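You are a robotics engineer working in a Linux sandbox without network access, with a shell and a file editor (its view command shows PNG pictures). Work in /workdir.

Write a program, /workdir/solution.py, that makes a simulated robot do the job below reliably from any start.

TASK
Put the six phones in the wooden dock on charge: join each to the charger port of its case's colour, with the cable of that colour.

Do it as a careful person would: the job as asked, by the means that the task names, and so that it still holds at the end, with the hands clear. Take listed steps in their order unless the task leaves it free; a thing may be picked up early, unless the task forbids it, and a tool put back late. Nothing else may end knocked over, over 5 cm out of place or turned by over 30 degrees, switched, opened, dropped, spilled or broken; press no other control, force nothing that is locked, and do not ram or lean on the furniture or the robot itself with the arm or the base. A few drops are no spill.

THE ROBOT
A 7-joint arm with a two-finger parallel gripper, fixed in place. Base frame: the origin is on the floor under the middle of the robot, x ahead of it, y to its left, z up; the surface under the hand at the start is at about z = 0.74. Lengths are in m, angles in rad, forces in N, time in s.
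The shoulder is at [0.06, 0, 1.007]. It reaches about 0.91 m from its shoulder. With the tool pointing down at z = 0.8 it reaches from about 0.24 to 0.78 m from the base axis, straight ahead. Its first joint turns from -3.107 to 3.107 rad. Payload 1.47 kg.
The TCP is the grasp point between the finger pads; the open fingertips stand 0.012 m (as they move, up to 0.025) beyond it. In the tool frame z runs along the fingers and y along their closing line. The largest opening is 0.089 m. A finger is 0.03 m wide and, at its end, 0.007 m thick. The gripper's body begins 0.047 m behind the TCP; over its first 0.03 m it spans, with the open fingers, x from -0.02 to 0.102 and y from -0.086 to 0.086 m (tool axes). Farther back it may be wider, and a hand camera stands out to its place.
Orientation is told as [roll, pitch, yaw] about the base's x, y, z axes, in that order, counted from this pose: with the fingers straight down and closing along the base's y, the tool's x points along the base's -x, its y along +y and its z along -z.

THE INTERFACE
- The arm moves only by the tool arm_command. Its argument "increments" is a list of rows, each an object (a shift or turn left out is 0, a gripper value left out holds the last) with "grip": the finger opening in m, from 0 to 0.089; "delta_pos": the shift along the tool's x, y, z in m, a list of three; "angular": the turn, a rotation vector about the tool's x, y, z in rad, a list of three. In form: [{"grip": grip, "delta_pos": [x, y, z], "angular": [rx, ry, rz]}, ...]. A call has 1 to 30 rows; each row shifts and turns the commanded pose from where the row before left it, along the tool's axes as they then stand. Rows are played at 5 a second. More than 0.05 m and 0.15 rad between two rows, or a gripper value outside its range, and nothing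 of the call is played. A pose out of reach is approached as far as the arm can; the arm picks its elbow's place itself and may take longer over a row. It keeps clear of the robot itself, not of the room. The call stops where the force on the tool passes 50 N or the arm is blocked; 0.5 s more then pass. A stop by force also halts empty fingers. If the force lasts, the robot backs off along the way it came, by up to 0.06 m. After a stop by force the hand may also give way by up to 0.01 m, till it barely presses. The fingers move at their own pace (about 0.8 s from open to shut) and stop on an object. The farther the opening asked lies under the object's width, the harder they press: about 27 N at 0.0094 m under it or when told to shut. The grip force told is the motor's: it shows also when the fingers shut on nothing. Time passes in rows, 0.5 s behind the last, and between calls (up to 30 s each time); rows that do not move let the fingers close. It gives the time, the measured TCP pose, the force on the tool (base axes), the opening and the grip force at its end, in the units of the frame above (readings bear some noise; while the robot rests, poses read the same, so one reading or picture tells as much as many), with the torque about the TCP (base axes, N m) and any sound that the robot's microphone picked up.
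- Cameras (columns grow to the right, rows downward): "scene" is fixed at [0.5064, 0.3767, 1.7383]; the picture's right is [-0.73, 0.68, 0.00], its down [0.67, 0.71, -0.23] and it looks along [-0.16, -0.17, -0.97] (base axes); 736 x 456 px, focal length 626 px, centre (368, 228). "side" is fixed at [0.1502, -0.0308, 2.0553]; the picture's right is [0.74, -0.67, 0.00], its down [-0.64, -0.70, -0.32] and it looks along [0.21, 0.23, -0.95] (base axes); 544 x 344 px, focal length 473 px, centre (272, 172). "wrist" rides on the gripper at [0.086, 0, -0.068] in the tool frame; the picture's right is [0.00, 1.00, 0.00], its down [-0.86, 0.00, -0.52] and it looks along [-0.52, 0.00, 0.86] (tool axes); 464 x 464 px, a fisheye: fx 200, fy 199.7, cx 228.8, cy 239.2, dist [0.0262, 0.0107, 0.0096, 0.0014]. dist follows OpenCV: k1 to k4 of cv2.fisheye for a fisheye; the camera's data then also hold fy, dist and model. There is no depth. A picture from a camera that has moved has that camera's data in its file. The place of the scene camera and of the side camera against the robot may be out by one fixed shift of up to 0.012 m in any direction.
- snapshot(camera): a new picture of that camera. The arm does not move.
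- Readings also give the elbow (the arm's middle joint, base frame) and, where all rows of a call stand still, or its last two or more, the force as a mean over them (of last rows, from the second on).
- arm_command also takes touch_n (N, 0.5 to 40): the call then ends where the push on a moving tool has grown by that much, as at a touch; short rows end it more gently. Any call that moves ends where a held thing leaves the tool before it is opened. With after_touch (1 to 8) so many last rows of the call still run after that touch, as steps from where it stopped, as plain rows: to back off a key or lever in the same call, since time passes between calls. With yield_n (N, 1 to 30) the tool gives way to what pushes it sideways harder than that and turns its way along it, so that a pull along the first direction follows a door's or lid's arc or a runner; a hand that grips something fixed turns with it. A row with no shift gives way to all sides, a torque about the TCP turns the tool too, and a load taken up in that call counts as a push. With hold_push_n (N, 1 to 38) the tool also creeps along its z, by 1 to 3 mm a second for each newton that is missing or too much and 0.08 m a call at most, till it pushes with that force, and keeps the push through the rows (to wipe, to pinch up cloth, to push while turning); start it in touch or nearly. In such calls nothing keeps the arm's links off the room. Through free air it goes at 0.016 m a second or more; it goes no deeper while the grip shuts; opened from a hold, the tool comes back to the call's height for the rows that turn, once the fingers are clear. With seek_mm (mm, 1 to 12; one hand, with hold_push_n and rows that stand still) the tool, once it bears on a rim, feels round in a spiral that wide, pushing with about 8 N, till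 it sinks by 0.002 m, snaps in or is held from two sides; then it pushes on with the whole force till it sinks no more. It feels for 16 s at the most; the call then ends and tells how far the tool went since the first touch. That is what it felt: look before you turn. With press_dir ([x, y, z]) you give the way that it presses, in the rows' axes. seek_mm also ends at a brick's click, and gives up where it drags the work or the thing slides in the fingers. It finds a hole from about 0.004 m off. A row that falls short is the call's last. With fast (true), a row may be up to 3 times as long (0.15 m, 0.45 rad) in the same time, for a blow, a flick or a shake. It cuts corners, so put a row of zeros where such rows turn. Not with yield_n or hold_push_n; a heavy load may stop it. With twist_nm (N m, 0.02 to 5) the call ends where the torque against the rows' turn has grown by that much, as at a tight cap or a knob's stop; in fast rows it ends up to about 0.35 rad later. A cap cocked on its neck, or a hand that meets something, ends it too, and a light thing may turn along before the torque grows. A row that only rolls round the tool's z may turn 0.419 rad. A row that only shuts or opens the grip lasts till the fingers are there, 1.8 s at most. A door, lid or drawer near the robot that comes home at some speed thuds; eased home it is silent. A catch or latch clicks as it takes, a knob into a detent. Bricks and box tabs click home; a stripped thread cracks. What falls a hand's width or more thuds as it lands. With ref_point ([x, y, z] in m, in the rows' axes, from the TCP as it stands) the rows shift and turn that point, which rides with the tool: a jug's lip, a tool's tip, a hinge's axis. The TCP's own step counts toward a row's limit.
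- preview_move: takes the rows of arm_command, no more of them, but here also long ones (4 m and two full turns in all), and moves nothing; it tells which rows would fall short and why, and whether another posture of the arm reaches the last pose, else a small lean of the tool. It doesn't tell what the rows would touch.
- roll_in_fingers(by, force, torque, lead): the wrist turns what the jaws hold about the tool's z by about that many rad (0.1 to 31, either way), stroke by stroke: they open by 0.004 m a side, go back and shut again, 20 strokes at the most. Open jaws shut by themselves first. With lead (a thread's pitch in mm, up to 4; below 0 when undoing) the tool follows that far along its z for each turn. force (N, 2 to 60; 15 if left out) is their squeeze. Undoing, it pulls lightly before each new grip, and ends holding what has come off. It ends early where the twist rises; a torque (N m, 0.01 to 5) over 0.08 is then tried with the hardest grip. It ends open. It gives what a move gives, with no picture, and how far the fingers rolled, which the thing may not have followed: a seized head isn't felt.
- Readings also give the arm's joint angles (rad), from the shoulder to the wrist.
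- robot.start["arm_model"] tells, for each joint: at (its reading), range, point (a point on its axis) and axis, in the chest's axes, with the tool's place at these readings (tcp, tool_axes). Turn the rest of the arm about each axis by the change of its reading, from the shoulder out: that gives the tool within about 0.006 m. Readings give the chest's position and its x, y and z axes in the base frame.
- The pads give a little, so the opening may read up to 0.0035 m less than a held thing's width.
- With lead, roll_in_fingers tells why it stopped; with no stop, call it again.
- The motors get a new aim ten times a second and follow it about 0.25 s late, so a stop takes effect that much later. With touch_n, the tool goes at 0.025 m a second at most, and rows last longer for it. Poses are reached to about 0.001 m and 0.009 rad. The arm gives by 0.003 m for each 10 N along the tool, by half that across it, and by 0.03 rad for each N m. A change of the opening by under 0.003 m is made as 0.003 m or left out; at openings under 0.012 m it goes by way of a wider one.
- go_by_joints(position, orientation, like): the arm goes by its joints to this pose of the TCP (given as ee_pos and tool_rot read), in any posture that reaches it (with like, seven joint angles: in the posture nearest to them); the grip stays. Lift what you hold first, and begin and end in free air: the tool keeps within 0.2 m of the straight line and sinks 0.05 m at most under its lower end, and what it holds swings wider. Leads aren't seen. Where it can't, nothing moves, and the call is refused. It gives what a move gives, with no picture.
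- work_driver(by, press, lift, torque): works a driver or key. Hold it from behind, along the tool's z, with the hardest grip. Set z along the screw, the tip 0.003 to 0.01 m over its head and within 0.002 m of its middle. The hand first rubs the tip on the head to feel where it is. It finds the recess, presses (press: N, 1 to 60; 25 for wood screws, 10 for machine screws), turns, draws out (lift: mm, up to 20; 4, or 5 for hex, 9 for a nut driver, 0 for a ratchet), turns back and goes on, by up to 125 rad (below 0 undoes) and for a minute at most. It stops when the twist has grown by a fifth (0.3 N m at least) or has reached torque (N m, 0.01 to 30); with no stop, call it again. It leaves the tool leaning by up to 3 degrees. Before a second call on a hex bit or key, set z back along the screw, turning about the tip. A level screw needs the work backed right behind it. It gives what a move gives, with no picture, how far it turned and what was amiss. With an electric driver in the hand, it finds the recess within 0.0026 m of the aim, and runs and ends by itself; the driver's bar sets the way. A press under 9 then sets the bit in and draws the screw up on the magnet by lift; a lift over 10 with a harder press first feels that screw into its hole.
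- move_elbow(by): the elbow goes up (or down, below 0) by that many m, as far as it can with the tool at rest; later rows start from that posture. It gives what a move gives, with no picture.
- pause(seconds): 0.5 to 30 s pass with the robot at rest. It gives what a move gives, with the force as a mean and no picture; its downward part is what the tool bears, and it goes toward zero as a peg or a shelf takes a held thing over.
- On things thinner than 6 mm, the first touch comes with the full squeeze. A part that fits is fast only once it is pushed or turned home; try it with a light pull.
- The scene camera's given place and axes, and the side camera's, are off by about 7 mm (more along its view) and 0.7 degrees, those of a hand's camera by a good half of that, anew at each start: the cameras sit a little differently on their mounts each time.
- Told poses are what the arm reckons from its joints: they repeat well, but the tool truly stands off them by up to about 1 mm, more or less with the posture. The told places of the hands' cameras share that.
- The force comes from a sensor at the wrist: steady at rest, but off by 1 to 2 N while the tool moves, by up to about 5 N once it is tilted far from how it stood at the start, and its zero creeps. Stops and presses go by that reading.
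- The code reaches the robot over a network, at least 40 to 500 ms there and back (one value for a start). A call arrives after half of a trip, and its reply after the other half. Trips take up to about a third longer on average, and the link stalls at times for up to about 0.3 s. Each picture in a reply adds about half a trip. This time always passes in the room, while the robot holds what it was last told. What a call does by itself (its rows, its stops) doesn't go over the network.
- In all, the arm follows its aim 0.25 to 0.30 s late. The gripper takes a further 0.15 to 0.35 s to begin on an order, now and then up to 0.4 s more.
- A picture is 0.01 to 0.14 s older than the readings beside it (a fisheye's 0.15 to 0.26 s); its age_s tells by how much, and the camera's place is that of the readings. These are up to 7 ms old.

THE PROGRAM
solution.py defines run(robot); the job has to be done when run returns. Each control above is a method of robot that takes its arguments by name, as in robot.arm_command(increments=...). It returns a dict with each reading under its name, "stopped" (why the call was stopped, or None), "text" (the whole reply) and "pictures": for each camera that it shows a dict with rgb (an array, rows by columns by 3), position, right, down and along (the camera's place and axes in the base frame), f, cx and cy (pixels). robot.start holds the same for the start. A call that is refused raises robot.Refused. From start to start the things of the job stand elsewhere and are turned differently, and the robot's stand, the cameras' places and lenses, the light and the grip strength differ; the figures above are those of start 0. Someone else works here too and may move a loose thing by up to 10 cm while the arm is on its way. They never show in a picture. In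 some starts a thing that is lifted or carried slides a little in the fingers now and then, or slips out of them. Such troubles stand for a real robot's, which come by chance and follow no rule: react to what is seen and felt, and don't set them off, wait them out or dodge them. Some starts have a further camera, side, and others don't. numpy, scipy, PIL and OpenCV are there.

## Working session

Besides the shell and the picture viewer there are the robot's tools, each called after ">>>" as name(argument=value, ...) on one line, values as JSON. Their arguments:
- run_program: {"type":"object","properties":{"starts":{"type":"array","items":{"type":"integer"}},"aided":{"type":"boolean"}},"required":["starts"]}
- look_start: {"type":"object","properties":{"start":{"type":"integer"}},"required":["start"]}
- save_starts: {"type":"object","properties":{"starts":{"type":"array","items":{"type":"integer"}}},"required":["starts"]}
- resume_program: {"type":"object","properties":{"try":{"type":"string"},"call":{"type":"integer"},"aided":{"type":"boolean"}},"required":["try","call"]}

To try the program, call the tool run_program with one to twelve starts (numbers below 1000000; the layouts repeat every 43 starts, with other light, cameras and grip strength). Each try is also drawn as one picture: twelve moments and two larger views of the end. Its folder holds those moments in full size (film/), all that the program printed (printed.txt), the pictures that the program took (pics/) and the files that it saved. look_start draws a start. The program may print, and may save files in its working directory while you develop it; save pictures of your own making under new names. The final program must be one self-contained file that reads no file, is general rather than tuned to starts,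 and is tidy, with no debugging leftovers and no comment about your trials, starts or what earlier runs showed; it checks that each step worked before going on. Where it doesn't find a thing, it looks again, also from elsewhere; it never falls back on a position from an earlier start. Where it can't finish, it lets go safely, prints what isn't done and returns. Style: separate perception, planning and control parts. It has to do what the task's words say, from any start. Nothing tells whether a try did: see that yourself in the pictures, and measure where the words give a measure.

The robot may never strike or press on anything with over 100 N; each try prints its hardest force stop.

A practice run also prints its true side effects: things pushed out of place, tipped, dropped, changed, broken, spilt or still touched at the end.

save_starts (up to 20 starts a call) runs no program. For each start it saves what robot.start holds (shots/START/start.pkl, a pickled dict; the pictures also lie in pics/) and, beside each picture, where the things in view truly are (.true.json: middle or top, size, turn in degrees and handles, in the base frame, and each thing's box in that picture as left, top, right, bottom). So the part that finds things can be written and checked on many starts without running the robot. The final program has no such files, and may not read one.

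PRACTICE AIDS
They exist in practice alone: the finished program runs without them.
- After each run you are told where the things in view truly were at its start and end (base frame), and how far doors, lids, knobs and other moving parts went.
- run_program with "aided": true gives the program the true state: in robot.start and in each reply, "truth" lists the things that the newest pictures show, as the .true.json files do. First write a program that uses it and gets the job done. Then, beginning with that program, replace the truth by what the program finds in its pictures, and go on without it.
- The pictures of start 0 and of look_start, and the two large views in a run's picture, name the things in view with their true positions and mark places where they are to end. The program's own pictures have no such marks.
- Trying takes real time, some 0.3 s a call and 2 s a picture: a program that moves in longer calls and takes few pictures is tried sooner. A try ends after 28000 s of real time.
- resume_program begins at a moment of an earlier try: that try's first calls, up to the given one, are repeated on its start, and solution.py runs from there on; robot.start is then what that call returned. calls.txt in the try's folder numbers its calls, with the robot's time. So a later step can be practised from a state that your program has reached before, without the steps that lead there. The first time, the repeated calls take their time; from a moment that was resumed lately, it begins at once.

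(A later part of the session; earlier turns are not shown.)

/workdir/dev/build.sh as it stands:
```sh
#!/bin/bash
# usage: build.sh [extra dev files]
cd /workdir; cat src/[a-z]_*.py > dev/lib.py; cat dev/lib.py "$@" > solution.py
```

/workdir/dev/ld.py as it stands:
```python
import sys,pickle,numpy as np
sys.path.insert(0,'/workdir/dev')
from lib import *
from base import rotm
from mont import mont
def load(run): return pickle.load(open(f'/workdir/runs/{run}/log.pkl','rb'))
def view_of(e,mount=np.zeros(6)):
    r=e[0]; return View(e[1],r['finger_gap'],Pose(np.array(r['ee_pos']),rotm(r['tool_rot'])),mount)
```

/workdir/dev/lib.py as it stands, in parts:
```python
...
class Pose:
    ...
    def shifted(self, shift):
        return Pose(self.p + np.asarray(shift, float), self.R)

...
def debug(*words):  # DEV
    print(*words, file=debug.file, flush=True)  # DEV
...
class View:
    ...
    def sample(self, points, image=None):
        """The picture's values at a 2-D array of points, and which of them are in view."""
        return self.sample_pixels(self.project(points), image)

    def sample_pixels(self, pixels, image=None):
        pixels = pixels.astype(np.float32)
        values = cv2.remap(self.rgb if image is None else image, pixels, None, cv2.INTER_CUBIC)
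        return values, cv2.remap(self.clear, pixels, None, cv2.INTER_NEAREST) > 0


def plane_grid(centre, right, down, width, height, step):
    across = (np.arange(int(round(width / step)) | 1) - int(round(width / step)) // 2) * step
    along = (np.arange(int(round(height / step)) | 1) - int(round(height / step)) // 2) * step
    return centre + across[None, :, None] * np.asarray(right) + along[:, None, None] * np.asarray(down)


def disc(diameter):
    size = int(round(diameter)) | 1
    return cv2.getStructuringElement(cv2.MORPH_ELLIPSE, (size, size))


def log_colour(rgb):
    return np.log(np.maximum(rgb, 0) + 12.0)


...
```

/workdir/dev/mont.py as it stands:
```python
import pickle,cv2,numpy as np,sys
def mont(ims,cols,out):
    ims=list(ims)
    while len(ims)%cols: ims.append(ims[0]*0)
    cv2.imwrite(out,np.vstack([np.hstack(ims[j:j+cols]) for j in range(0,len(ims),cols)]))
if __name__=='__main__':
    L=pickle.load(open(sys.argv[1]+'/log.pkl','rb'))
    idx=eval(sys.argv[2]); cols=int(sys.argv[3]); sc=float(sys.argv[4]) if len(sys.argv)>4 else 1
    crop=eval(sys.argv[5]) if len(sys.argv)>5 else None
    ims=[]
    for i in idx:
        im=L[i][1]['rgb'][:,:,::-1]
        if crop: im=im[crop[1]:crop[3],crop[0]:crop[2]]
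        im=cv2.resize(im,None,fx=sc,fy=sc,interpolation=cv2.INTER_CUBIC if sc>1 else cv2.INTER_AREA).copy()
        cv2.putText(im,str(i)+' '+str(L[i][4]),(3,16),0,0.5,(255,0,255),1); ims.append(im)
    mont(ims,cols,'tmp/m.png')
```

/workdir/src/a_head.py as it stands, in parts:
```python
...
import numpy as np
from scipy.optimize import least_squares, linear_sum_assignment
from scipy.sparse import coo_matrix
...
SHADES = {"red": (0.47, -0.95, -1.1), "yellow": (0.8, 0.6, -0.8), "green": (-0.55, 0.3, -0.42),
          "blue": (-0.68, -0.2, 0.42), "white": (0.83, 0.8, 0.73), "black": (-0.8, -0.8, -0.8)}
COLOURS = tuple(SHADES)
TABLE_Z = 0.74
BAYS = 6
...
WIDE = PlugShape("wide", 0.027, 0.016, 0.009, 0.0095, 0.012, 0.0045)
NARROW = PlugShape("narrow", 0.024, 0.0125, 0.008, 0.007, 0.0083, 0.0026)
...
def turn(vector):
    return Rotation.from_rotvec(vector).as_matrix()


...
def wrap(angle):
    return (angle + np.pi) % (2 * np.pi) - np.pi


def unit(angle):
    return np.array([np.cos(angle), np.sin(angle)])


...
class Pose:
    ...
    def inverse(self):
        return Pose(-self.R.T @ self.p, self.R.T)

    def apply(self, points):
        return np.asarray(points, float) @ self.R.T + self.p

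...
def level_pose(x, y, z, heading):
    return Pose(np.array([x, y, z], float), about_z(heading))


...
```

View /workdir/tmp/m.png

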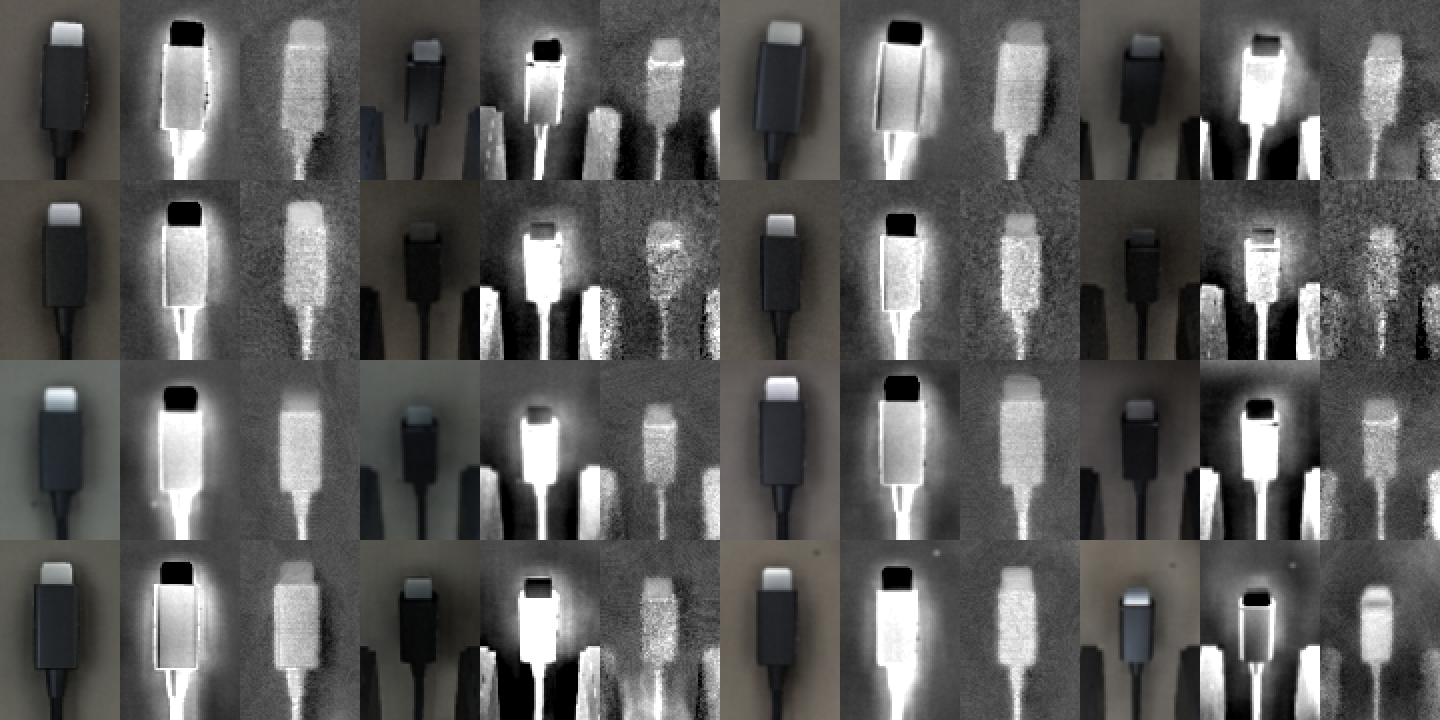

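```bash
cd /workdir; cat > src/d_cables.py <<'EOF'

# ======================================================================================
# Perception: the cables. All places are in the dock frame.
# ======================================================================================

CELL = 0.001
MAP_X, MAP_Y = (-0.35, 0.0), (-0.68, 0.2)
MAP_SHAPE = (round((MAP_X[1] - MAP_X[0]) / CELL), round((MAP_Y[1] - MAP_Y[0]) / CELL))


def to_cells(points):
    """Column and row in the table map: the charger lies along its top."""
    points = np.asarray(points, float)
    return np.stack([MAP_Y[1] - points[..., 1], MAP_X[1] - points[..., 0]], axis=-1) / CELL


def from_cells(cols, rows):
    return np.stack([MAP_X[1] - np.asarray(rows) * CELL, MAP_Y[1] - np.asarray(cols) * CELL], axis=-1)


def map_points(height):
    rows, cols = np.indices(MAP_SHAPE)
    return np.dstack([from_cells(cols, rows), np.full(MAP_SHAPE, height)])


def look_up(image, points):
    cells = to_cells(points)
    return map_coordinates(image, [cells[..., 1], cells[..., 0]], order=1)


def ramp(values, low, high):
    return np.clip((values - low) / (high - low), 0.0, 1.0)


def colour_layers(view, dock):
    """For each cable colour, how surely each pixel of a picture shows it (0 to 1)."""
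    patch = plane_grid(np.array([-0.14, -0.26, 0.0]), [1, 0, 0], [0, 1, 0], 0.2, 0.56, 0.004)
    rgb, seen = view.sample(dock.apply(patch))
    mat = np.median(rgb[seen] if seen.any() else view.rgb[view.clear > 0], axis=0)
    filled = np.where(view.clear[..., None] > 0, np.minimum(view.rgb, 1.35 * mat), mat)
    ground = log_colour(cv2.medianBlur(filled.clip(0, 255).astype(np.uint8), 61).astype(np.float32))
    logs = log_colour(view.rgb)
    lighter = (logs - ground).mean(axis=2)
    tint = cv2.GaussianBlur(logs, (0, 0), 0.6) - (log_colour(mat) - MAT_TINT).astype(np.float32)
    tint -= tint.mean(axis=2, keepdims=True)
    saturation = np.linalg.norm(tint, axis=2) + 1e-6
    layers = {}
    for colour in COLOURS[:4]:
        hue = np.array(SHADES[colour], np.float32) - np.float32(np.mean(SHADES[colour]))
        along = tint @ hue / (hue @ hue)
        layers[colour] = ramp(along, 0.28, 0.6) * ramp(along * np.linalg.norm(hue) / saturation, 0.8, 0.9)
    plain = 1 - ramp(saturation, 0.25, 0.36)
    bluer = tint[..., 2] - tint[..., 0] - (MAT_TINT[2] - MAT_TINT[0])
    layers["white"] = ramp(lighter, 0.2, 0.6) * plain
    layers["black"] = plain * np.maximum(ramp(bluer, 0.06, 0.18) * ramp(lighter, 0.1, -0.1), ramp(lighter, -0.5, -0.9))
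    return {colour: layer.astype(np.float32) for colour, layer in layers.items()}


@dataclass
class Sight:
    """A view of the cables, with its colour layers."""
    view: View
    dock: Pose

    def __post_init__(self):
        self.layers = colour_layers(self.view, self.dock)
        self.eye = self.dock.inverse().apply(self.view.camera.p)

    def project(self, points):
        return self.view.project(self.dock.apply(points))


def blend(sights, height, images_of):
    """A map of the table at a height, each place taken from the cameras most nearly above it."""
    points = map_points(height)
    total, weights = 0.0, 1e-30
    for sight in sights:
        values, seen = sight.view.sample_pixels(sight.project(points), images_of(sight))
        offset = np.linalg.norm(points[..., :2] - sight.eye[:2], axis=2)
        weight = (seen * np.exp(-(offset / 0.06) ** 2).clip(1e-20))[..., None]
        total, weights = total + values * weight, weights + weight
    return (total / weights).astype(np.float32)


def find_mat(sights):
    """The low and high corner of the dark mat that the cables lie on."""
    logs = log_colour(blend(sights, 0.0, lambda sight: sight.view.rgb))
    shade = logs - np.median(logs[40:240, 200:700], axis=(0, 1))
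    like = (shade.mean(axis=2) < 0.4) & (shade.mean(axis=2) > -1.0) & (np.ptp(shade, axis=2) < 0.12)
    like = cv2.morphologyEx(like.astype(np.uint8), cv2.MORPH_OPEN, disc(5))
    _, labels, stats, _ = cv2.connectedComponentsWithStats(like)
    mat = labels == 1 + stats[1:, cv2.CC_STAT_AREA].argmax()
    cols, rows = (np.flatnonzero(mat.sum(axis) > 0.4 * mat.sum(axis).max()) for axis in (0, 1))
    return from_cells(cols[-1], rows[-1]), from_cells(cols[0], rows[0])


def on_mat(points, mat, margin=0.0):
    points = np.asarray(points)[..., :2]
    return ((points > mat[0] + margin) & (points < mat[1] - margin)).all(axis=-1)


def table_map(sights, mat):
    """One map for each colour. White tells from its ground only on the mat, black only on the table."""
    maps = {}
    for names in (COLOURS[:3], COLOURS[3:]):
        merged = blend(sights, 0.005, lambda sight: np.dstack([sight.layers[name] for name in names]))
        maps.update(zip(names, np.moveaxis(merged.clip(0, 1), 2, 0).copy()))
    points = map_points(0.0)
    maps["white"] *= on_mat(points, mat, 0.006)
    maps["black"] *= (points[..., 0] > mat[0][0] - 0.012) & (points[..., 0] < mat[1][0])
    return maps


@dataclass
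class Plug:
    colour: str
    shape: PlugShape
    pose: Pose
    score: float = 0.0

    @property
    def xy(self):
        return self.pose.p[:2]

    @property
    def roll(self):
        """The turn about its own axis from lying on a broad face, within a quarter turn."""
        return float(wrap(2 * np.arctan2(self.pose.R[2, 1], self.pose.R[2, 2])) / 2)

    @property
    def pitch(self):
        return float(np.arcsin(self.pose.R[2, 0]))

    def point(self, along):
        return self.pose.apply([along, 0.0, 0.0])


def plug_template(shape, tip_alike):
    """Points around a plug seen from above, with weights: positive on it, negative beside it."""
    points = plane_grid(np.array([-0.006, 0.0, 0.0]), [1, 0, 0], [0, 1, 0], 0.07, 0.03, 0.001).reshape(-1, 3)
    along, across = points[:, 0], abs(points[:, 1])
    half_length, half_width = shape.length / 2, shape.width / 2
    outside = np.maximum(abs(along) - half_length, across - half_width)
    tip = (along > half_length) & (along < half_length + shape.tip_length + 0.001) & (across < shape.tip_width / 2 + 0.001)
    tail = (along < -half_length) & (across < 0.0035 + 0.15 * (-half_length - along))
    weights = np.where(outside < 0, 1.0, np.where((outside > 0.001) & (outside < 0.005) & ~tail, -0.8, 0.0))
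    weights[tip & tip_alike] = 0.0
    weights[tail & (across < 0.0015) & (along > -half_length - 0.014)] = 1.0
    weights[(along > half_length + shape.tip_length + 0.002) & (across < 0.0015)] = -1.0
    return points[weights != 0, :2], weights[weights != 0]


def match_template(evidence, start, template):
    """The best place and heading of a template near start, and its score (1 at the most)."""
    points, weights = template

    def rate(poses):
        cos, sin = np.cos(poses[:, 2:]), np.sin(poses[:, 2:])
        placed = np.stack([poses[:, :1] + cos * points[:, 0] - sin * points[:, 1],
                           poses[:, 1:2] + sin * points[:, 0] + cos * points[:, 1]], axis=-1)
        return (look_up(evidence, placed) @ weights + weights.sum()) / (2 * weights[weights > 0].sum())

    poses = np.array([[*(start + shift * unit(heading)), heading]
                      for heading in np.arange(24) * np.pi / 12 for shift in (-0.005, 0.0, 0.005)])
    steps = np.array(list(itertools.product((0, -1, 1), repeat=3))) * [1, 1, 60]
    results = []
    for pose in poses[np.argsort(-rate(poses))[:3]]:
        for size in (0.002, 0.002, 0.001, 0.001, 0.0005):
            scores = rate(pose + size * steps)
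            pose = pose + size * steps[scores.argmax()]
        results.append((scores.max(), pose))
    return max(results, key=lambda result: result[0])


def plug_candidates(maps, colour):
    """For each thick patch of the colour, its best reading as a wide and as a narrow plug."""
    own = maps[colour]
    hidden = np.max([maps[other] for other in COLOURS[:4] if other != colour], axis=0)
    evidence = np.maximum(2 * own - 1, hidden - 1).astype(np.float32)
    thickness = cv2.GaussianBlur(own, (0, 0), 4.0)
    candidates = []
    for _ in range(5):
        row, col = np.unravel_index(thickness.argmax(), thickness.shape)
        if thickness[row, col] < 0.5:
            break
        readings = {}
        for shape in (WIDE, NARROW):
            score, (x, y, heading) = match_template(evidence, from_cells(col, row),
                                                    plug_template(shape, colour in ("white", "black")))
            readings[shape] = Plug(colour, shape, level_pose(x, y, shape.height / 2, wrap(heading)), float(score))
        candidates.append(readings)
        best = max(readings.values(), key=lambda plug: plug.score)
        ends = [tuple(to_cells(best.point(along)).round().astype(int)) for along in (-0.012, 0.016)]
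        cv2.line(thickness, *ends, 0.0, 16)
        cv2.circle(thickness, (int(col), int(row)), 8, 0.0, -1)
    return candidates


def find_plugs(maps, colour, shapes):
    """The likeliest plug for each of the shapes; one that is not seen is left out."""
    best, best_score = {}, 0.0
    for choice in itertools.permutations(plug_candidates(maps, colour) + [None] * len(shapes), len(shapes)):
        plugs = {shape: readings[shape] for shape, readings in zip(shapes, choice) if readings}
        score = sum(plug.score - 0.4 for plug in plugs.values())
        apart = len(plugs) < 2 or 0.008 < np.linalg.norm(plugs[WIDE].xy - plugs[NARROW].xy) < CORD_LENGTH + 0.05
        if apart and score > best_score:
            best, best_score = plugs, score
    return best


def trace_cord(own, start, end):
    """The cord's path between two points, as the cheapest way through the map of its colour."""
    cost = 1.0 + 40.0 * (1 - cv2.dilate(own, disc(3))[::2, ::2]) ** 2
    index = np.arange(cost.size).reshape(cost.shape)
    pairs = [(index[:, :-1], index[:, 1:], 1.0), (index[:-1], index[1:], 1.0),
             (index[:-1, :-1], index[1:, 1:], 2 ** 0.5), (index[:-1, 1:], index[1:, :-1], 2 ** 0.5)]
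    first, second = (np.concatenate([pair[k].ravel() for pair in pairs]) for k in (0, 1))
    lengths = np.concatenate([np.full(pair[0].size, pair[2]) for pair in pairs])
    graph = coo_matrix((lengths * (cost.flat[first] + cost.flat[second]), (first, second)), (cost.size, cost.size))
    source, node = (index[tuple(np.clip((to_cells(point)[::-1] / 2).round().astype(int), 0, np.array(cost.shape) - 1))]
                    for point in (end, start))
    before = dijkstra(graph.tocsr(), directed=False, indices=source, return_predecessors=True)[1]
    path = [node]
    while path[-1] != source:
        path.append(before[path[-1]])
    rows, cols = np.unravel_index(path, cost.shape)
    return from_cells(2 * cols, 2 * rows)
EOF
python3 - <<'EOF'
s=open('/workdir/src/a_head.py').read()
s=s.replace("from scipy.optimize","from scipy.ndimage import map_coordinates\nfrom scipy.optimize")
s=s.replace("TABLE_Z = 0.74","MAT_TINT = np.array([0.05, 0.0, -0.08])\nCORD_LENGTH = 0.25\nTABLE_Z = 0.74")
open('/workdir/src/a_head.py','w').write(s)
EOF
bash dev/build.sh; cd dev; cat > c2.py <<'EOF'
from ld import *
import time
np.set_printoptions(linewidth=200,precision=3,suppress=True)
PAL={'red':(0,0,255),'yellow':(0,220,255),'green':(0,200,0),'blue':(255,80,0),'white':(255,255,255),'black':(200,0,200)}
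def paint(maps):
    return np.clip(sum(maps[c][...,None]*np.array(PAL[c]) for c in COLOURS),0,255).astype('uint8')
def draw(im,p):
    s=p.shape; q=to_cells(p.pose.apply([[s.length/2+.006,0,0],[s.length/2,s.width/2,0],[-s.length/2,s.width/2,0],[-s.length/2,-s.width/2,0],[s.length/2,-s.width/2,0]]))
    cv2.polylines(im,[q.round().astype(np.int32)],True,(255,255,0) if s is WIDE else (128,128,255),1)
if __name__=='__main__':
  ims=[]
  for run in ['011_start0','011_start2']+[f'012_start{s}' for s in range(3,11)]:
    L=load(run); mount,p,h=pickle.load(open(f'../runs/{run}/cal.pkl','rb')); dock=level_pose(*p,h); t=time.time()
    S=[Sight(view_of(L[i],mount),dock) for i in range(9,13)]
    mat=find_mat(S); maps=table_map(S,mat); im=paint(maps); T={t['name']:t for t in L[0][2]}; out=[]; err=[]
    for c in COLOURS:
        P=find_plugs(maps,c,(WIDE,NARROW))
        for s,pl in P.items():
            draw(im,pl); out.append(pl.score); tr=T.get(f'{c} {s.name} plug')
            if tr: err.append([*(pl.pose.inverse().apply(dock.inverse().apply(tr['centre']))[:2]*1000),np.degrees(wrap(np.radians(tr['yaw']+90)-h-pl.pose.heading))])
        if len(P)==2:
            cord=trace_cord(maps[c],*(P[s].point(-s.length/2) for s in (WIDE,NARROW)))
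            cv2.polylines(im,[to_cells(cord).round().astype(np.int32)],False,(120,120,120),1)
    print(run,np.ravel(mat),np.round(out,2),'%.1fs'%(time.time()-t),np.mean(err,0).round(1),np.abs(err).max(0).round(1))
    ims.append(im[:,60:-40])
  mont(ims,2,'../tmp/m.png')
EOF
python3 c2.py
```

```text
011_start0 [-0.253 -0.564  0.     0.058] [0.95 0.97 0.85 0.92 0.89 0.97 0.9  0.98 0.93 0.96 0.93 0.91] 1.4s [1.1 0.8 0.3] [2.  1.6 1.3]
011_start2 [-0.253 -0.564 -0.008  0.064] [0.95 0.97 0.91 0.92 0.88 0.97 0.94 0.97 0.94 0.97 0.91 0.88] 1.3s [ 0.8 -0.2  0. ] [2.1 1.1 1.6]
012_start3 [-0.253 -0.564  0.     0.065] [0.95 0.96 0.88 0.88 0.92 0.98 0.83 0.87 0.95 0.96 0.81 0.86] 1.2s [-0.1 -0.1 -0.2] [1.2 1.5 2. ]
012_start4 [-0.252 -0.564 -0.01   0.058] [0.95 0.97 0.88 0.9  0.93 0.97 0.9  0.97 0.91 0.97 0.85 0.89] 1.3s [1.4 0.2 0.6] [2.5 1.2 2.5]
012_start5 [-0.254 -0.564  0.     0.065] [0.91 0.97 0.93 0.94 0.95 0.96 0.94 0.96 0.94 0.96 0.95 0.88] 1.2s [1.6 0.  0.2] [2.8 0.9 1. ]
012_start6 [-0.253 -0.564 -0.003  0.064] [0.95 0.96 0.91 0.93 0.94 0.96 0.92 0.98 0.96 0.95 0.93 0.93] 1.2s [ 0.5 -0.1 -0.1] [2.3 0.7 1.9]
012_start7 [-0.253 -0.564 -0.003  0.064] [0.96 0.96 0.92 0.95 0.92 0.97 0.95 0.97 0.96 0.96 0.9  0.95] 1.2s [1.1 0.4 0.1] [2.7 0.8 1. ]
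012_start8 [-0.254 -0.564  0.     0.065] [0.96 0.97 0.92 0.93 0.95 0.96 0.93 0.78 0.95 0.96 0.9  0.95] 1.1s [ 0.1 -0.3  0. ] [2.1 0.9 1.4]
012_start9 [-0.252 -0.563 -0.01   0.064] [0.93 0.96 0.88 0.95 0.97 0.98 0.82 0.94 0.98 0.97 0.9  0.92] 1.2s [ 0.7 -0.4  0.5] [2.  1.  1.4]
012_start10 [-0.253 -0.564 -0.011  0.058] [0.93 0.96 0.9  0.94 0.92 0.97 0.85 0.95 0.94 0.89 0.95 0.94] 1.1s [-0.8 -2.  -0.2] [2.7 3.1 1.6]
```

View /workdir/tmp/m.png

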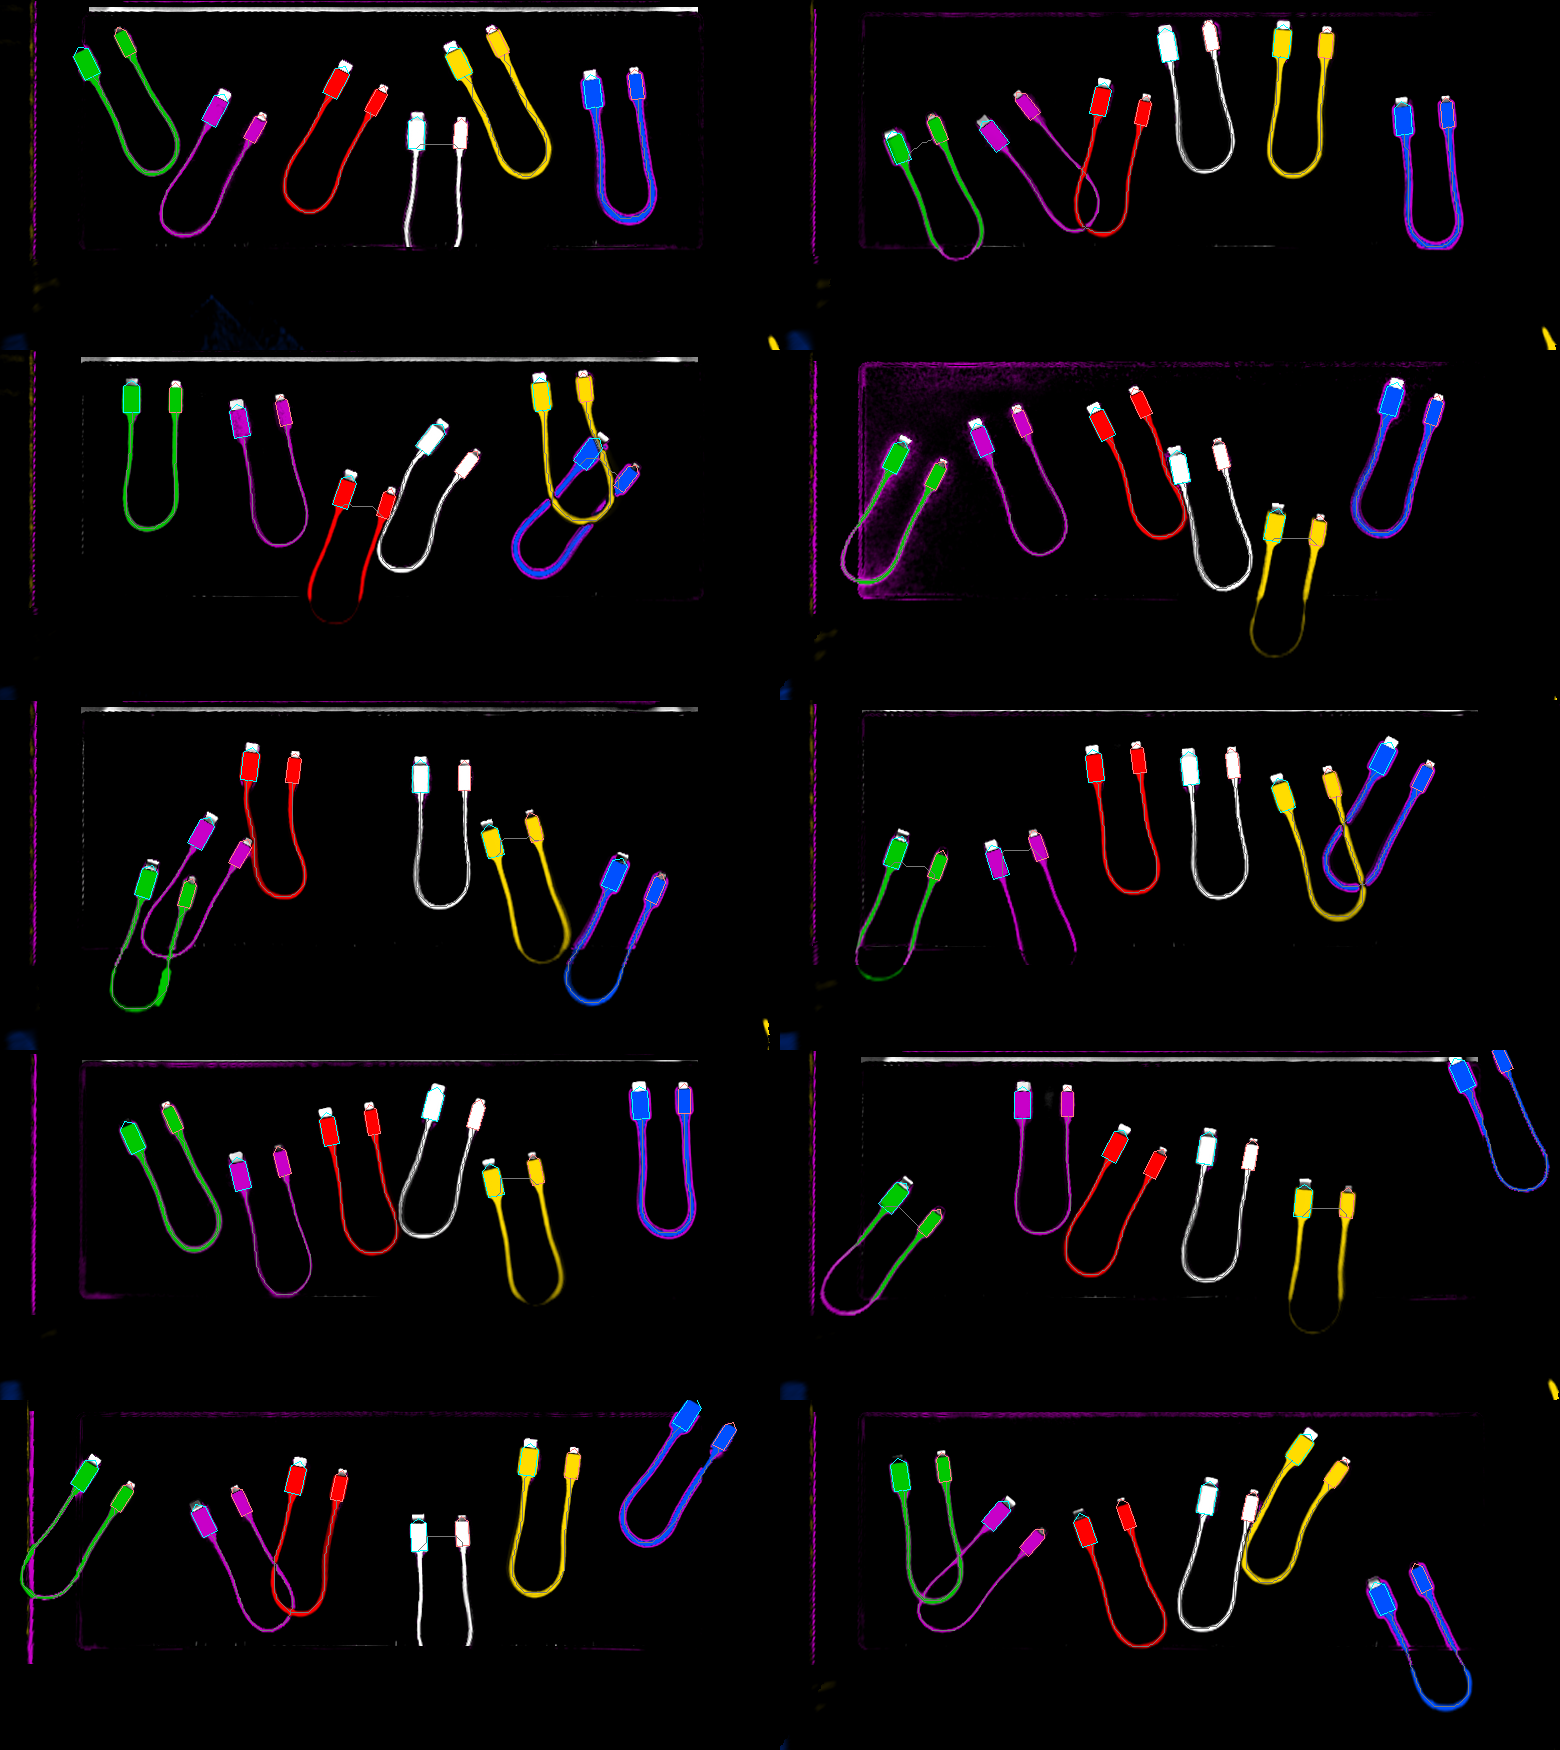

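```bash
cd /workdir; python3 - <<'EOF'
s=open('src/d_cables.py').read()
s=s.replace('''    bluer = tint[..., 2] - tint[..., 0] - (MAT_TINT[2] - MAT_TINT[0])
    layers["white"] = ramp(lighter, 0.2, 0.6) * plain
    layers["black"] = plain * np.maximum(ramp(bluer, 0.06, 0.18) * ramp(lighter, 0.1, -0.1), ramp(lighter, -0.5, -0.9))
''','''    bluer = cv2.GaussianBlur((logs - ground)[..., 2] - (logs - ground)[..., 0], (0, 0), 0.6)
    fringe = cv2.dilate(np.maximum(layers["blue"], layers["green"]), disc(5))
    layers["white"] = plain * ramp(lighter, 0.2, 0.6)
    layers["black"] = plain * (1 - fringe) * np.maximum(ramp(bluer, 0.06, 0.18) * ramp(lighter, 0.1, -0.1),
                                                        ramp(lighter, -0.5, -0.9))
''')
s=s.replace("return from_cells(cols[-1], rows[-1]), from_cells(cols[0], rows[0])","return from_cells(cols[-1], rows[-1]), from_cells(cols[0], max(rows[0], 0.018 / CELL))")
s=s.replace('''def trace_cord(own, start, end):
    """The cord's path between two points, as the cheapest way through the map of its colour."""
    cost = 1.0 + 40.0 * (1 - cv2.dilate(own, disc(3))[::2, ::2]) ** 2
''','''def trace_cord(maps, mat, colour, start, end):
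    """The cord's path between two points, as the cheapest way through the map of its colour."""
    unsure = np.maximum(np.max(list(maps.values()), axis=0), ~on_mat(map_points(0.0), mat, 0.008))
    own = cv2.GaussianBlur(maps[colour], (0, 0), 1.0)
    cost = (1.0 + (1 - own) ** 2 * (100.0 - 88.0 * cv2.dilate(unsure.astype(np.float32), disc(3))))[::2, ::2]
''')
s+='''

def soft_hull(outline, pixels):
    """1 inside the convex hull of the outline's points and 0 outside, with a soft edge."""
    corners = outline[cv2.convexHull(outline.astype(np.float32), returnPoints=False)[:, 0]]
    edges = np.roll(corners, -1, axis=0) - corners
    inward = edges[:, ::-1] * [-1, 1] / np.linalg.norm(edges, axis=1, keepdims=True).clip(1e-9)
    depth = (pixels @ inward.T - (corners * inward).sum(axis=1)).min(axis=1)
    return 0.5 + 0.5 * np.tanh(depth / 1.1)


def plug_parts(shape):
    """Corner points of the body, the strain relief, the tip and the wedge that holds the cord."""
    length, width, height, bevel = shape.length / 2, shape.width / 2, shape.height / 2, 0.0009

    def prism(*sections):
        return np.array([[x, y * side, z * up] for x, y, z in sections for side in (1, -1) for up in (1, -1)])

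    body = prism(*[(x, width - a, height - b) for x in (-length, length) for a, b in ((bevel, 0), (0, bevel))])
    relief = prism((-length, 0.0027, 0.002), (-length - 0.008, 0.0018, 0.0015))
    tip = prism(*[(x, shape.tip_width / 2 + 0.001, shape.tip_height / 2 + 0.001)
                  for x in (length - 0.0005, length + shape.tip_length + 0.002)])
    wedge = prism((-length - 0.007, 0.004, 0.004), (-length - 0.03, 0.014, 0.008))
    return body, relief, tip, wedge


def fit_plug(sights, mat, guess, shape, roll):
    """Fit a plug's full pose to its outlines in several views. The score is 1 for a perfect fit."""
    body, relief, tip, wedge = plug_parts(shape)

    def pose_of(x):
        return Pose(x[:3], Rotation.from_euler("ZYX", x[3:]).as_matrix())

    def window(sight, pose):
        pixels = np.argwhere(sight.view.clear)[:, ::-1]
        middle, end = sight.project([guess.pose.p, guess.point(0.027)])
        pixels = pixels[np.linalg.norm(pixels - middle, axis=1) < np.linalg.norm(end - middle)]
        rows, cols = pixels[:, 1], pixels[:, 0]
        others = np.max([sight.layers[name][rows, cols] for name in COLOURS[:4] if name != guess.colour], axis=0)
        weight = (1 - others) * (1 - soft_hull(sight.project(pose.apply(wedge)), pixels))
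        if guess.colour in ("white", "black"):
            weight *= 1 - soft_hull(sight.project(pose.apply(tip)), pixels)
        near = soft_hull(sight.project(pose.apply(np.sign(body) * (abs(body) + [0.007, 0.005, 0.004]))), pixels) > 0.5
        return pixels[near], sight.layers[guess.colour][rows, cols][near], weight[near]

    def misfit(x, windows):
        pose, errors = pose_of(x), []
        for sight, (pixels, shown, weight) in zip(sights, windows):
            drawn = np.maximum(*(soft_hull(sight.project(pose.apply(part)), pixels) for part in (body, relief)))
            errors.append((drawn - shown) * weight)
        lowest = pose.apply(body)[:, 2].min()
        return np.concatenate(errors + [[np.arctan(lowest / 0.002) * 3.0, x[4] / 0.12, np.sin(2 * x[5]) / 0.6]])

    x = np.r_[guess.xy, (shape.height * np.cos(roll) + shape.width * abs(np.sin(roll))) / 2, guess.pose.heading, 0.0, roll]
    for _ in range(3):
        windows = [window(sight, pose_of(x)) for sight in sights]
        fit = least_squares(misfit, x, args=(windows,), x_scale=[0.001] * 3 + [0.1] * 3, diff_step=None, max_nfev=12)
        x = fit.x
    area = sum((shown * weight).sum() for _, shown, weight in windows)
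    return Plug(guess.colour, shape, pose_of(x), float(1 - 2 * fit.cost / max(area, 1.0)))


def measure_plug(sights, mat, guess, shapes):
    """The best fit over the given shapes, whether the plug lies flat, leans or stands on its edge."""
    fits = [fit_plug(sights, mat, guess, shape, roll) for shape in shapes for roll in (0.0, 0.7, -0.7, np.pi / 2)]
    debug("  fits", [(plug.shape.name, round(plug.roll, 2), round(plug.score, 3)) for plug in fits])  # DEV
    return max(fits, key=lambda plug: plug.score)
'''
open('src/d_cables.py','w').write(s)
EOF
bash dev/build.sh; cd dev; sed -i 's/trace_cord(maps\[c\],/trace_cord(maps,mat,c,/' c2.py; cat > c3.py <<'EOF'
from c2 import *
import lib,io
lib.debug.file=io.StringIO()
for run in ['011_start0','011_start2']+[f'012_start{s}' for s in (3,4,7,8,9,10)]:
    L=load(run); mount,p,h=pickle.load(open(f'../runs/{run}/cal.pkl','rb')); dock=level_pose(*p,h); out=[]; t0=time.time()
    for i,e in enumerate(L):
        if not e[4].startswith('top '): continue
        c,n=e[4].split()[1:]; tr=[t for t in e[2] if t['name']==f'{c} {n} plug'][0]; shape=WIDE if n=='wide' else NARROW
        S=[Sight(view_of(L[k],mount),dock) for k in (i,i+1)]
        T=dock.inverse()@level_pose(*tr['centre'],np.radians(tr['yaw']+90))
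        g=Plug(c,shape,T.shifted([0.001,0.0015,0]))
        f=measure_plug(S,None,g,(WIDE,NARROW)); d=T.inverse().apply(f.pose.p)*1000
        out.append(f"{c[:3]} {'' if f.shape is shape else 'WRONG'} {d[0]:.1f} {d[1]:.1f} z{f.pose.p[2]*1000:.1f} h{np.degrees(wrap(f.pose.heading-T.heading)):.0f} p{np.degrees(f.pitch):.0f} r{np.degrees(f.roll):.0f} {f.score:.2f}")
    print(run[4:],round(time.time()-t0),'|'.join(out))
print(lib.debug.file.getvalue()[-1000:])
EOF
python3 c3.py
```

```text
start0 10 bla WRONG -0.3 -0.3 z6.7 h1 p-0 r-42 0.48|bla WRONG -0.3 -0.5 z1.0 h-0 p10 r-80 0.84|whi  -1.0 0.0 z4.6 h0 p0 r3 0.98|whi  0.3 -0.7 z3.7 h0 p0 r4 0.98|red  -1.6 -1.1 z7.6 h0 p14 r-1 0.97|gre  -1.0 -1.4 z6.5 h-0 p10 r10 0.97
start2 11 bla WRONG -0.8 1.4 z5.6 h2 p-5 r-8 0.64|bla  0.8 0.7 z6.1 h-0 p2 r-69 0.93|whi  -1.3 0.9 z3.3 h0 p0 r5 0.98|whi  0.5 1.2 z3.8 h-0 p0 r6 0.98|red  -1.5 -0.1 z7.4 h-0 p11 r6 0.97|gre  0.7 0.3 z6.5 h-0 p8 r11 0.97
start3 9 bla  0.3 -0.4 z3.4 h-0 p0 r-3 0.93|bla  1.8 -1.1 z3.6 h-0 p-0 r2 0.95|whi  0.2 0.7 z4.4 h0 p-0 r1 0.98|whi  1.7 0.2 z4.4 h-1 p-0 r-3 0.98|yel  -0.9 -0.6 z8.1 h-1 p9 r15 0.97|gre  1.1 0.0 z6.8 h-0 p10 r10 0.97
start4 8 bla  -1.4 0.3 z6.4 h-1 p-0 r-58 0.92|bla  -0.7 0.2 z6.0 h-0 p-0 r63 0.93|whi  -1.5 -0.6 z4.0 h0 p0 r3 0.96|whi  0.2 -0.4 z4.8 h-0 p4 r-1 0.98|yel  -1.2 -0.2 z7.6 h-0 p5 r15 0.97|gre  -0.9 -0.5 z6.2 h-1 p9 r6 0.97
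start7 8 bla  -1.5 -0.4 z1.9 h-0 p-1 r-3 0.97|bla  -0.1 -0.1 z5.9 h-0 p0 r67 0.97|whi  -1.5 0.0 z4.3 h-1 p1 r-0 0.99|whi  0.3 -0.4 z4.8 h-1 p4 r0 0.99|yel  -2.4 -0.3 z7.2 h-0 p7 r11 0.98|gre  -0.1 0.2 z6.8 h-1 p9 r15 0.98
start8 9 bla  0.2 -0.2 z4.1 h0 p-0 r-58 0.91|bla  2.4 -0.2 z5.9 h0 p0 r68 0.97|whi  0.8 -0.1 z4.2 h-0 p-0 r-1 0.98|whi  1.7 0.2 z3.9 h-1 p0 r-1 0.98|yel  -0.4 -0.3 z7.1 h-0 p10 r2 0.97|gre  1.3 0.1 z6.7 h-0 p12 r-1 0.97
start9 9 bla  -1.4 0.5 z3.4 h-0 p0 r-4 0.88|bla  0.8 0.8 z3.9 h-1 p0 r-4 0.94|whi  -1.4 0.5 z4.3 h-1 p0 r3 0.98|whi  0.3 0.5 z4.0 h-0 p1 r4 0.98|yel  -1.7 0.6 z7.7 h-0 p6 r15 0.97|gre  -0.5 -0.1 z7.0 h-0 p12 r7 0.96
start10 8 bla  -1.9 2.0 z3.0 h-0 p9 r-55 0.94|bla  1.3 1.0 z6.4 h1 p0 r63 0.96|whi  1.0 1.8 z4.1 h1 p0 r-0 0.98|whi  2.8 1.4 z3.6 h0 p0 r0 0.98|yel  -0.2 2.2 z7.6 h1 p9 r-14 0.97|gre  1.4 1.5 z6.1 h0 p8 r9 0.97
ide', -0.07, 0.772), ('wide', 1.29, 0.933), ('wide', -1.38, 0.937), ('wide', 1.36, 0.933), ('narrow', -0.0, 0.957), ('narrow', 1.08, 0.961), ('narrow', -1.13, 0.959), ('narrow', 1.09, 0.962)]
  fits [('wide', -0.0, 0.984), ('wide', 0.86, 0.971), ('wide', -0.89, 0.967), ('wide', 0.87, 0.971), ('narrow', -0.44, 0.917), ('narrow', 0.42, 0.916), ('narrow', -0.46, 0.915), ('narrow', 0.46, 0.898)]
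  fits [('wide', 0.04, 0.759), ('wide', 1.26, 0.926), ('wide', -1.35, 0.911), ('wide', -1.35, 0.924), ('narrow', 0.0, 0.985), ('narrow', 1.01, 0.973), ('narrow', -1.04, 0.972), ('narrow', 1.0, 0.973)]
  fits [('wide', -0.01, 0.966), ('wide', 0.21, 0.97), ('wide', -0.24, 0.972), ('wide', 1.56, 0.648), ('narrow', 0.46, 0.847), ('narrow', 0.47, 0.847), ('narrow', -0.47, 0.846), ('narrow', 0.46, 0.847)]
  fits [('wide', 0.06, 0.843), ('wide', 1.25, 0.907), ('wide', -1.27, 0.904), ('wide', 1.26, 0.906), ('narrow', 0.16, 0.974), ('narrow', 0.73, 0.966), ('narrow', -0.78, 0.961), ('narrow', 0.73, 0.966)]
```

```bash
cd /workdir/dev; cat > c4.py <<'EOF'
from c2 import *
ims=[]
for run in ['011_start0','011_start2']+[f'012_start{s}' for s in (4,8)]:
    L=load(run); mount,p,h=pickle.load(open(f'../runs/{run}/cal.pkl','rb')); dock=level_pose(*p,h)
    for tag in ('top black wide','over black wide','top black narrow','over black narrow','top green narrow','over green narrow'):
        e=[e for e in L if e[4]==tag][0]; c,n=tag.split()[1:]; t=[t for t in e[2] if t['name']==f'{c} {n} plug'][0]
        v=view_of(e,mount); S=Sight(v,dock); q=v.project(np.array(t['centre'])).round().astype(int)
        sl=np.s_[max(0,q[1]-45):max(0,q[1]-45)+90,q[0]-30:q[0]+30]
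        g=lambda a:np.repeat(np.clip(a*255,0,255).astype('uint8')[sl][...,None],3,2)
        for im in ((255*(e[1]['rgb'][sl][...,::-1]/255)**0.6).astype('uint8'),g(S.layers[c])):
            ims.append(cv2.resize(im,None,fx=2,fy=2,interpolation=cv2.INTER_NEAREST))
mont(ims,12,'../tmp/m.png')
EOF
python3 c4.py
```

```text
(no output)
```

View /workdir/tmp/m.png

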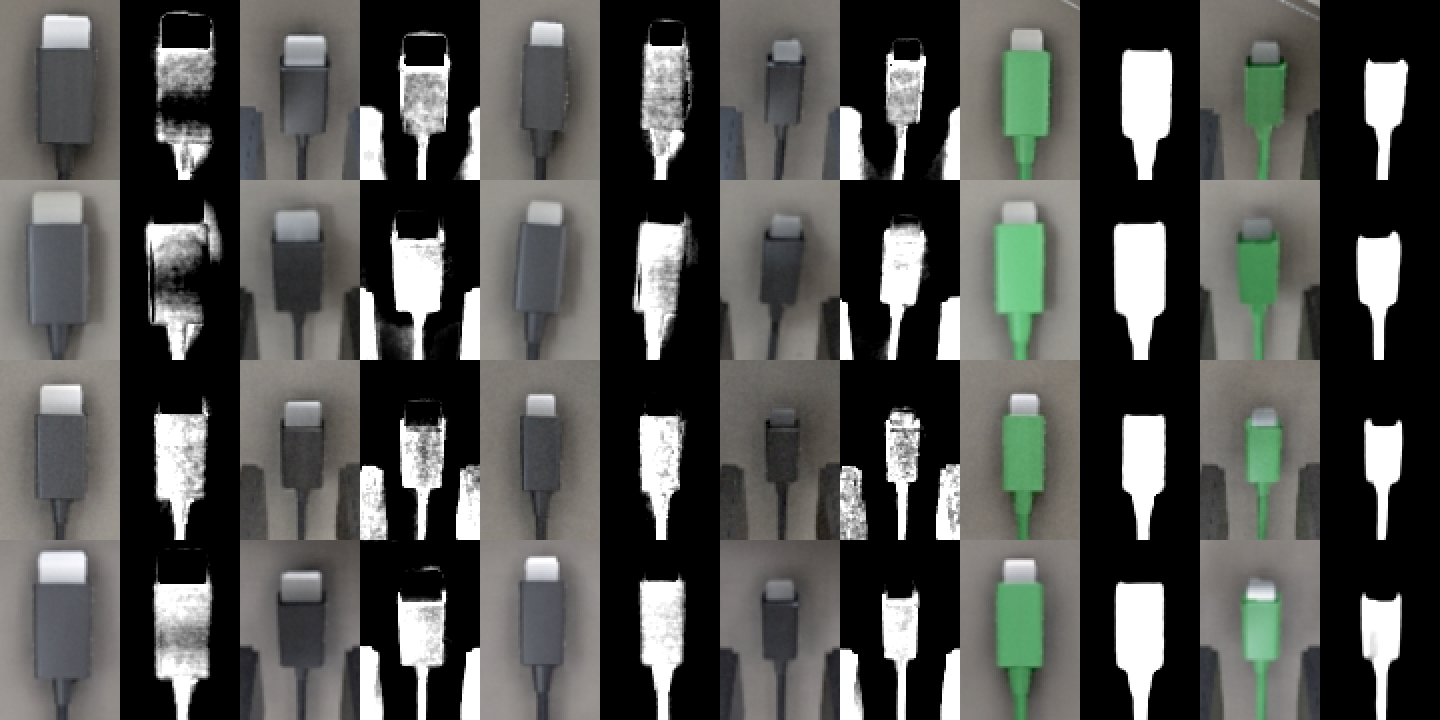

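```bash
cd /workdir; python3 - <<'EOF'
s=open('src/d_cables.py').read()
s=s.replace('''    ground = log_colour(cv2.medianBlur(filled.clip(0, 255).astype(np.uint8), 61).astype(np.float32))
''','''    ground = cv2.medianBlur(filled[::2, ::2].clip(0, 255).astype(np.uint8), 55)
    ground = log_colour(cv2.resize(ground.astype(np.float32), filled.shape[1::-1]))
''')
s=s.replace('''        layers[colour] = ramp(along, 0.28, 0.6) * ramp(along * np.linalg.norm(hue) / saturation, 0.8, 0.9)
''','''        along *= ramp(along * np.linalg.norm(hue) / saturation, 0.8, 0.9)
        peak = cv2.dilate(along, disc(7))
        layers[colour] = ramp(along / np.maximum(peak, 0.1), 0.5, 0.85) * ramp(peak, 0.28, 0.5)
''')
s=s.replace("ramp(bluer, 0.06, 0.18) * ramp(lighter, 0.1, -0.1)","ramp(bluer, 0.05, 0.14) * ramp(lighter, 0.25, 0.05)")
s=s.replace("cv2.dilate(np.maximum(layers[\"blue\"], layers[\"green\"]), disc(5))","cv2.dilate(np.maximum(layers[\"blue\"], layers[\"green\"]), disc(7))")
s=s.replace('''        pixels = np.argwhere(sight.view.clear)[:, ::-1]
        middle, end = sight.project([guess.pose.p, guess.point(0.027)])
        pixels = pixels[np.linalg.norm(pixels - middle, axis=1) < np.linalg.norm(end - middle)]
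        rows, cols = pixels[:, 1], pixels[:, 0]
''','''        near = np.zeros_like(sight.view.clear)
        outline = sight.project(pose.apply(np.sign(body) * (abs(body) + [0.007, 0.005, 0.004])))
        cv2.fillConvexPoly(near, cv2.convexHull(outline.round().astype(np.int32)), 1)
        rows, cols = np.nonzero(near & sight.view.clear)
        pixels = np.stack([cols, rows], axis=1)
''')
s=s.replace('''        near = soft_hull(sight.project(pose.apply(np.sign(body) * (abs(body) + [0.007, 0.005, 0.004]))), pixels) > 0.5
        return pixels[near], sight.layers[guess.colour][rows, cols][near], weight[near]
''','''        return pixels, sight.layers[guess.colour][rows, cols], weight
''')
open('src/d_cables.py','w').write(s)
EOF
bash dev/build.sh; cd dev; python3 c3.py | head -8; python3 c4.py
```

```text
start0 10 bla  -2.7 -1.0 z4.5 h-0 p3 r-0 0.96|bla WRONG -2.5 -1.7 z-3.1 h0 p-2 r63 0.93|whi  -1.0 0.0 z4.6 h0 p0 r3 0.98|whi  0.3 -0.7 z3.7 h0 p0 r3 0.98|red  -1.9 -1.0 z6.6 h0 p18 r0 0.97|gre  -1.5 -1.3 z6.3 h-1 p12 r2 0.97
start2 11 bla  -1.1 0.1 z9.2 h-3 p10 r26 0.90|bla  0.4 -0.3 z5.8 h0 p3 r26 0.94|whi  -1.2 0.9 z3.6 h0 p0 r6 0.98|whi  0.4 1.2 z3.6 h-0 p0 r4 0.98|red  -1.9 -0.1 z6.3 h0 p17 r3 0.96|gre  0.2 0.5 z6.4 h-0 p13 r4 0.96
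start3 9 bla  0.3 -0.7 z6.3 h-2 p5 r-14 0.95|bla  1.6 -1.5 z4.1 h-2 p0 r-10 0.96|whi  0.3 0.7 z4.5 h0 p0 r2 0.98|whi  1.8 0.5 z4.5 h-0 p0 r4 0.98|yel  -1.3 -0.6 z6.6 h-1 p17 r0 0.97|gre  0.6 -0.1 z6.2 h-0 p14 r-0 0.96
start4 8 bla  -2.0 -0.1 z4.2 h-1 p1 r-0 0.97|bla  -1.0 0.2 z3.7 h-1 p1 r-0 0.96|whi  -1.5 -0.6 z3.9 h0 p0 r3 0.96|whi  0.2 -0.4 z4.8 h-0 p4 r-1 0.98|yel  -1.8 -0.4 z6.7 h0 p14 r-0 0.96|gre  -1.4 -0.5 z5.5 h-0 p10 r0 0.96
start7 9 bla  -1.6 -0.2 z3.7 h-1 p0 r4 0.98|bla  -0.7 -0.0 z3.5 h-0 p0 r-1 0.98|whi  -1.3 0.3 z5.1 h-1 p1 r6 0.99|whi  0.2 -0.2 z4.7 h-1 p2 r6 0.99|yel  -2.8 -0.4 z5.9 h-0 p13 r-0 0.97|gre  -0.7 0.2 z6.0 h-1 p12 r-0 0.96
start8 9 bla  -0.4 -0.6 z3.3 h0 p0 r-0 0.97|bla  1.7 -0.2 z3.0 h-0 p0 r-0 0.98|whi  0.8 -0.0 z4.2 h-0 p-0 r-0 0.99|whi  1.7 0.1 z4.0 h-1 p0 r-3 0.98|yel  -0.7 -0.2 z5.8 h-0 p15 r2 0.96|gre  0.9 0.2 z6.0 h-0 p13 r-0 0.96
start9 10 bla  -1.7 0.2 z9.8 h-1 p-7 r26 0.88|bla  0.4 0.5 z5.6 h-1 p1 r-26 0.94|whi  -1.5 0.5 z4.3 h-1 p0 r3 0.98|whi  0.4 0.4 z4.3 h-0 p3 r0 0.98|yel  -2.4 0.4 z6.9 h-0 p16 r0 0.96|gre  -0.9 -0.2 z6.3 h-0 p14 r1 0.96
start10 8 bla  -2.3 1.9 z4.5 h-1 p-0 r-1 0.96|bla  0.0 1.0 z4.0 h0 p0 r-5 0.96|whi  1.0 1.8 z4.0 h1 p-0 r-1 0.99|whi  2.7 1.4 z3.5 h0 p-0 r-0 0.98|yel  -0.7 2.2 z6.9 h1 p15 r0 0.97|gre  0.9 1.6 z5.5 h0 p9 r2 0.95
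```

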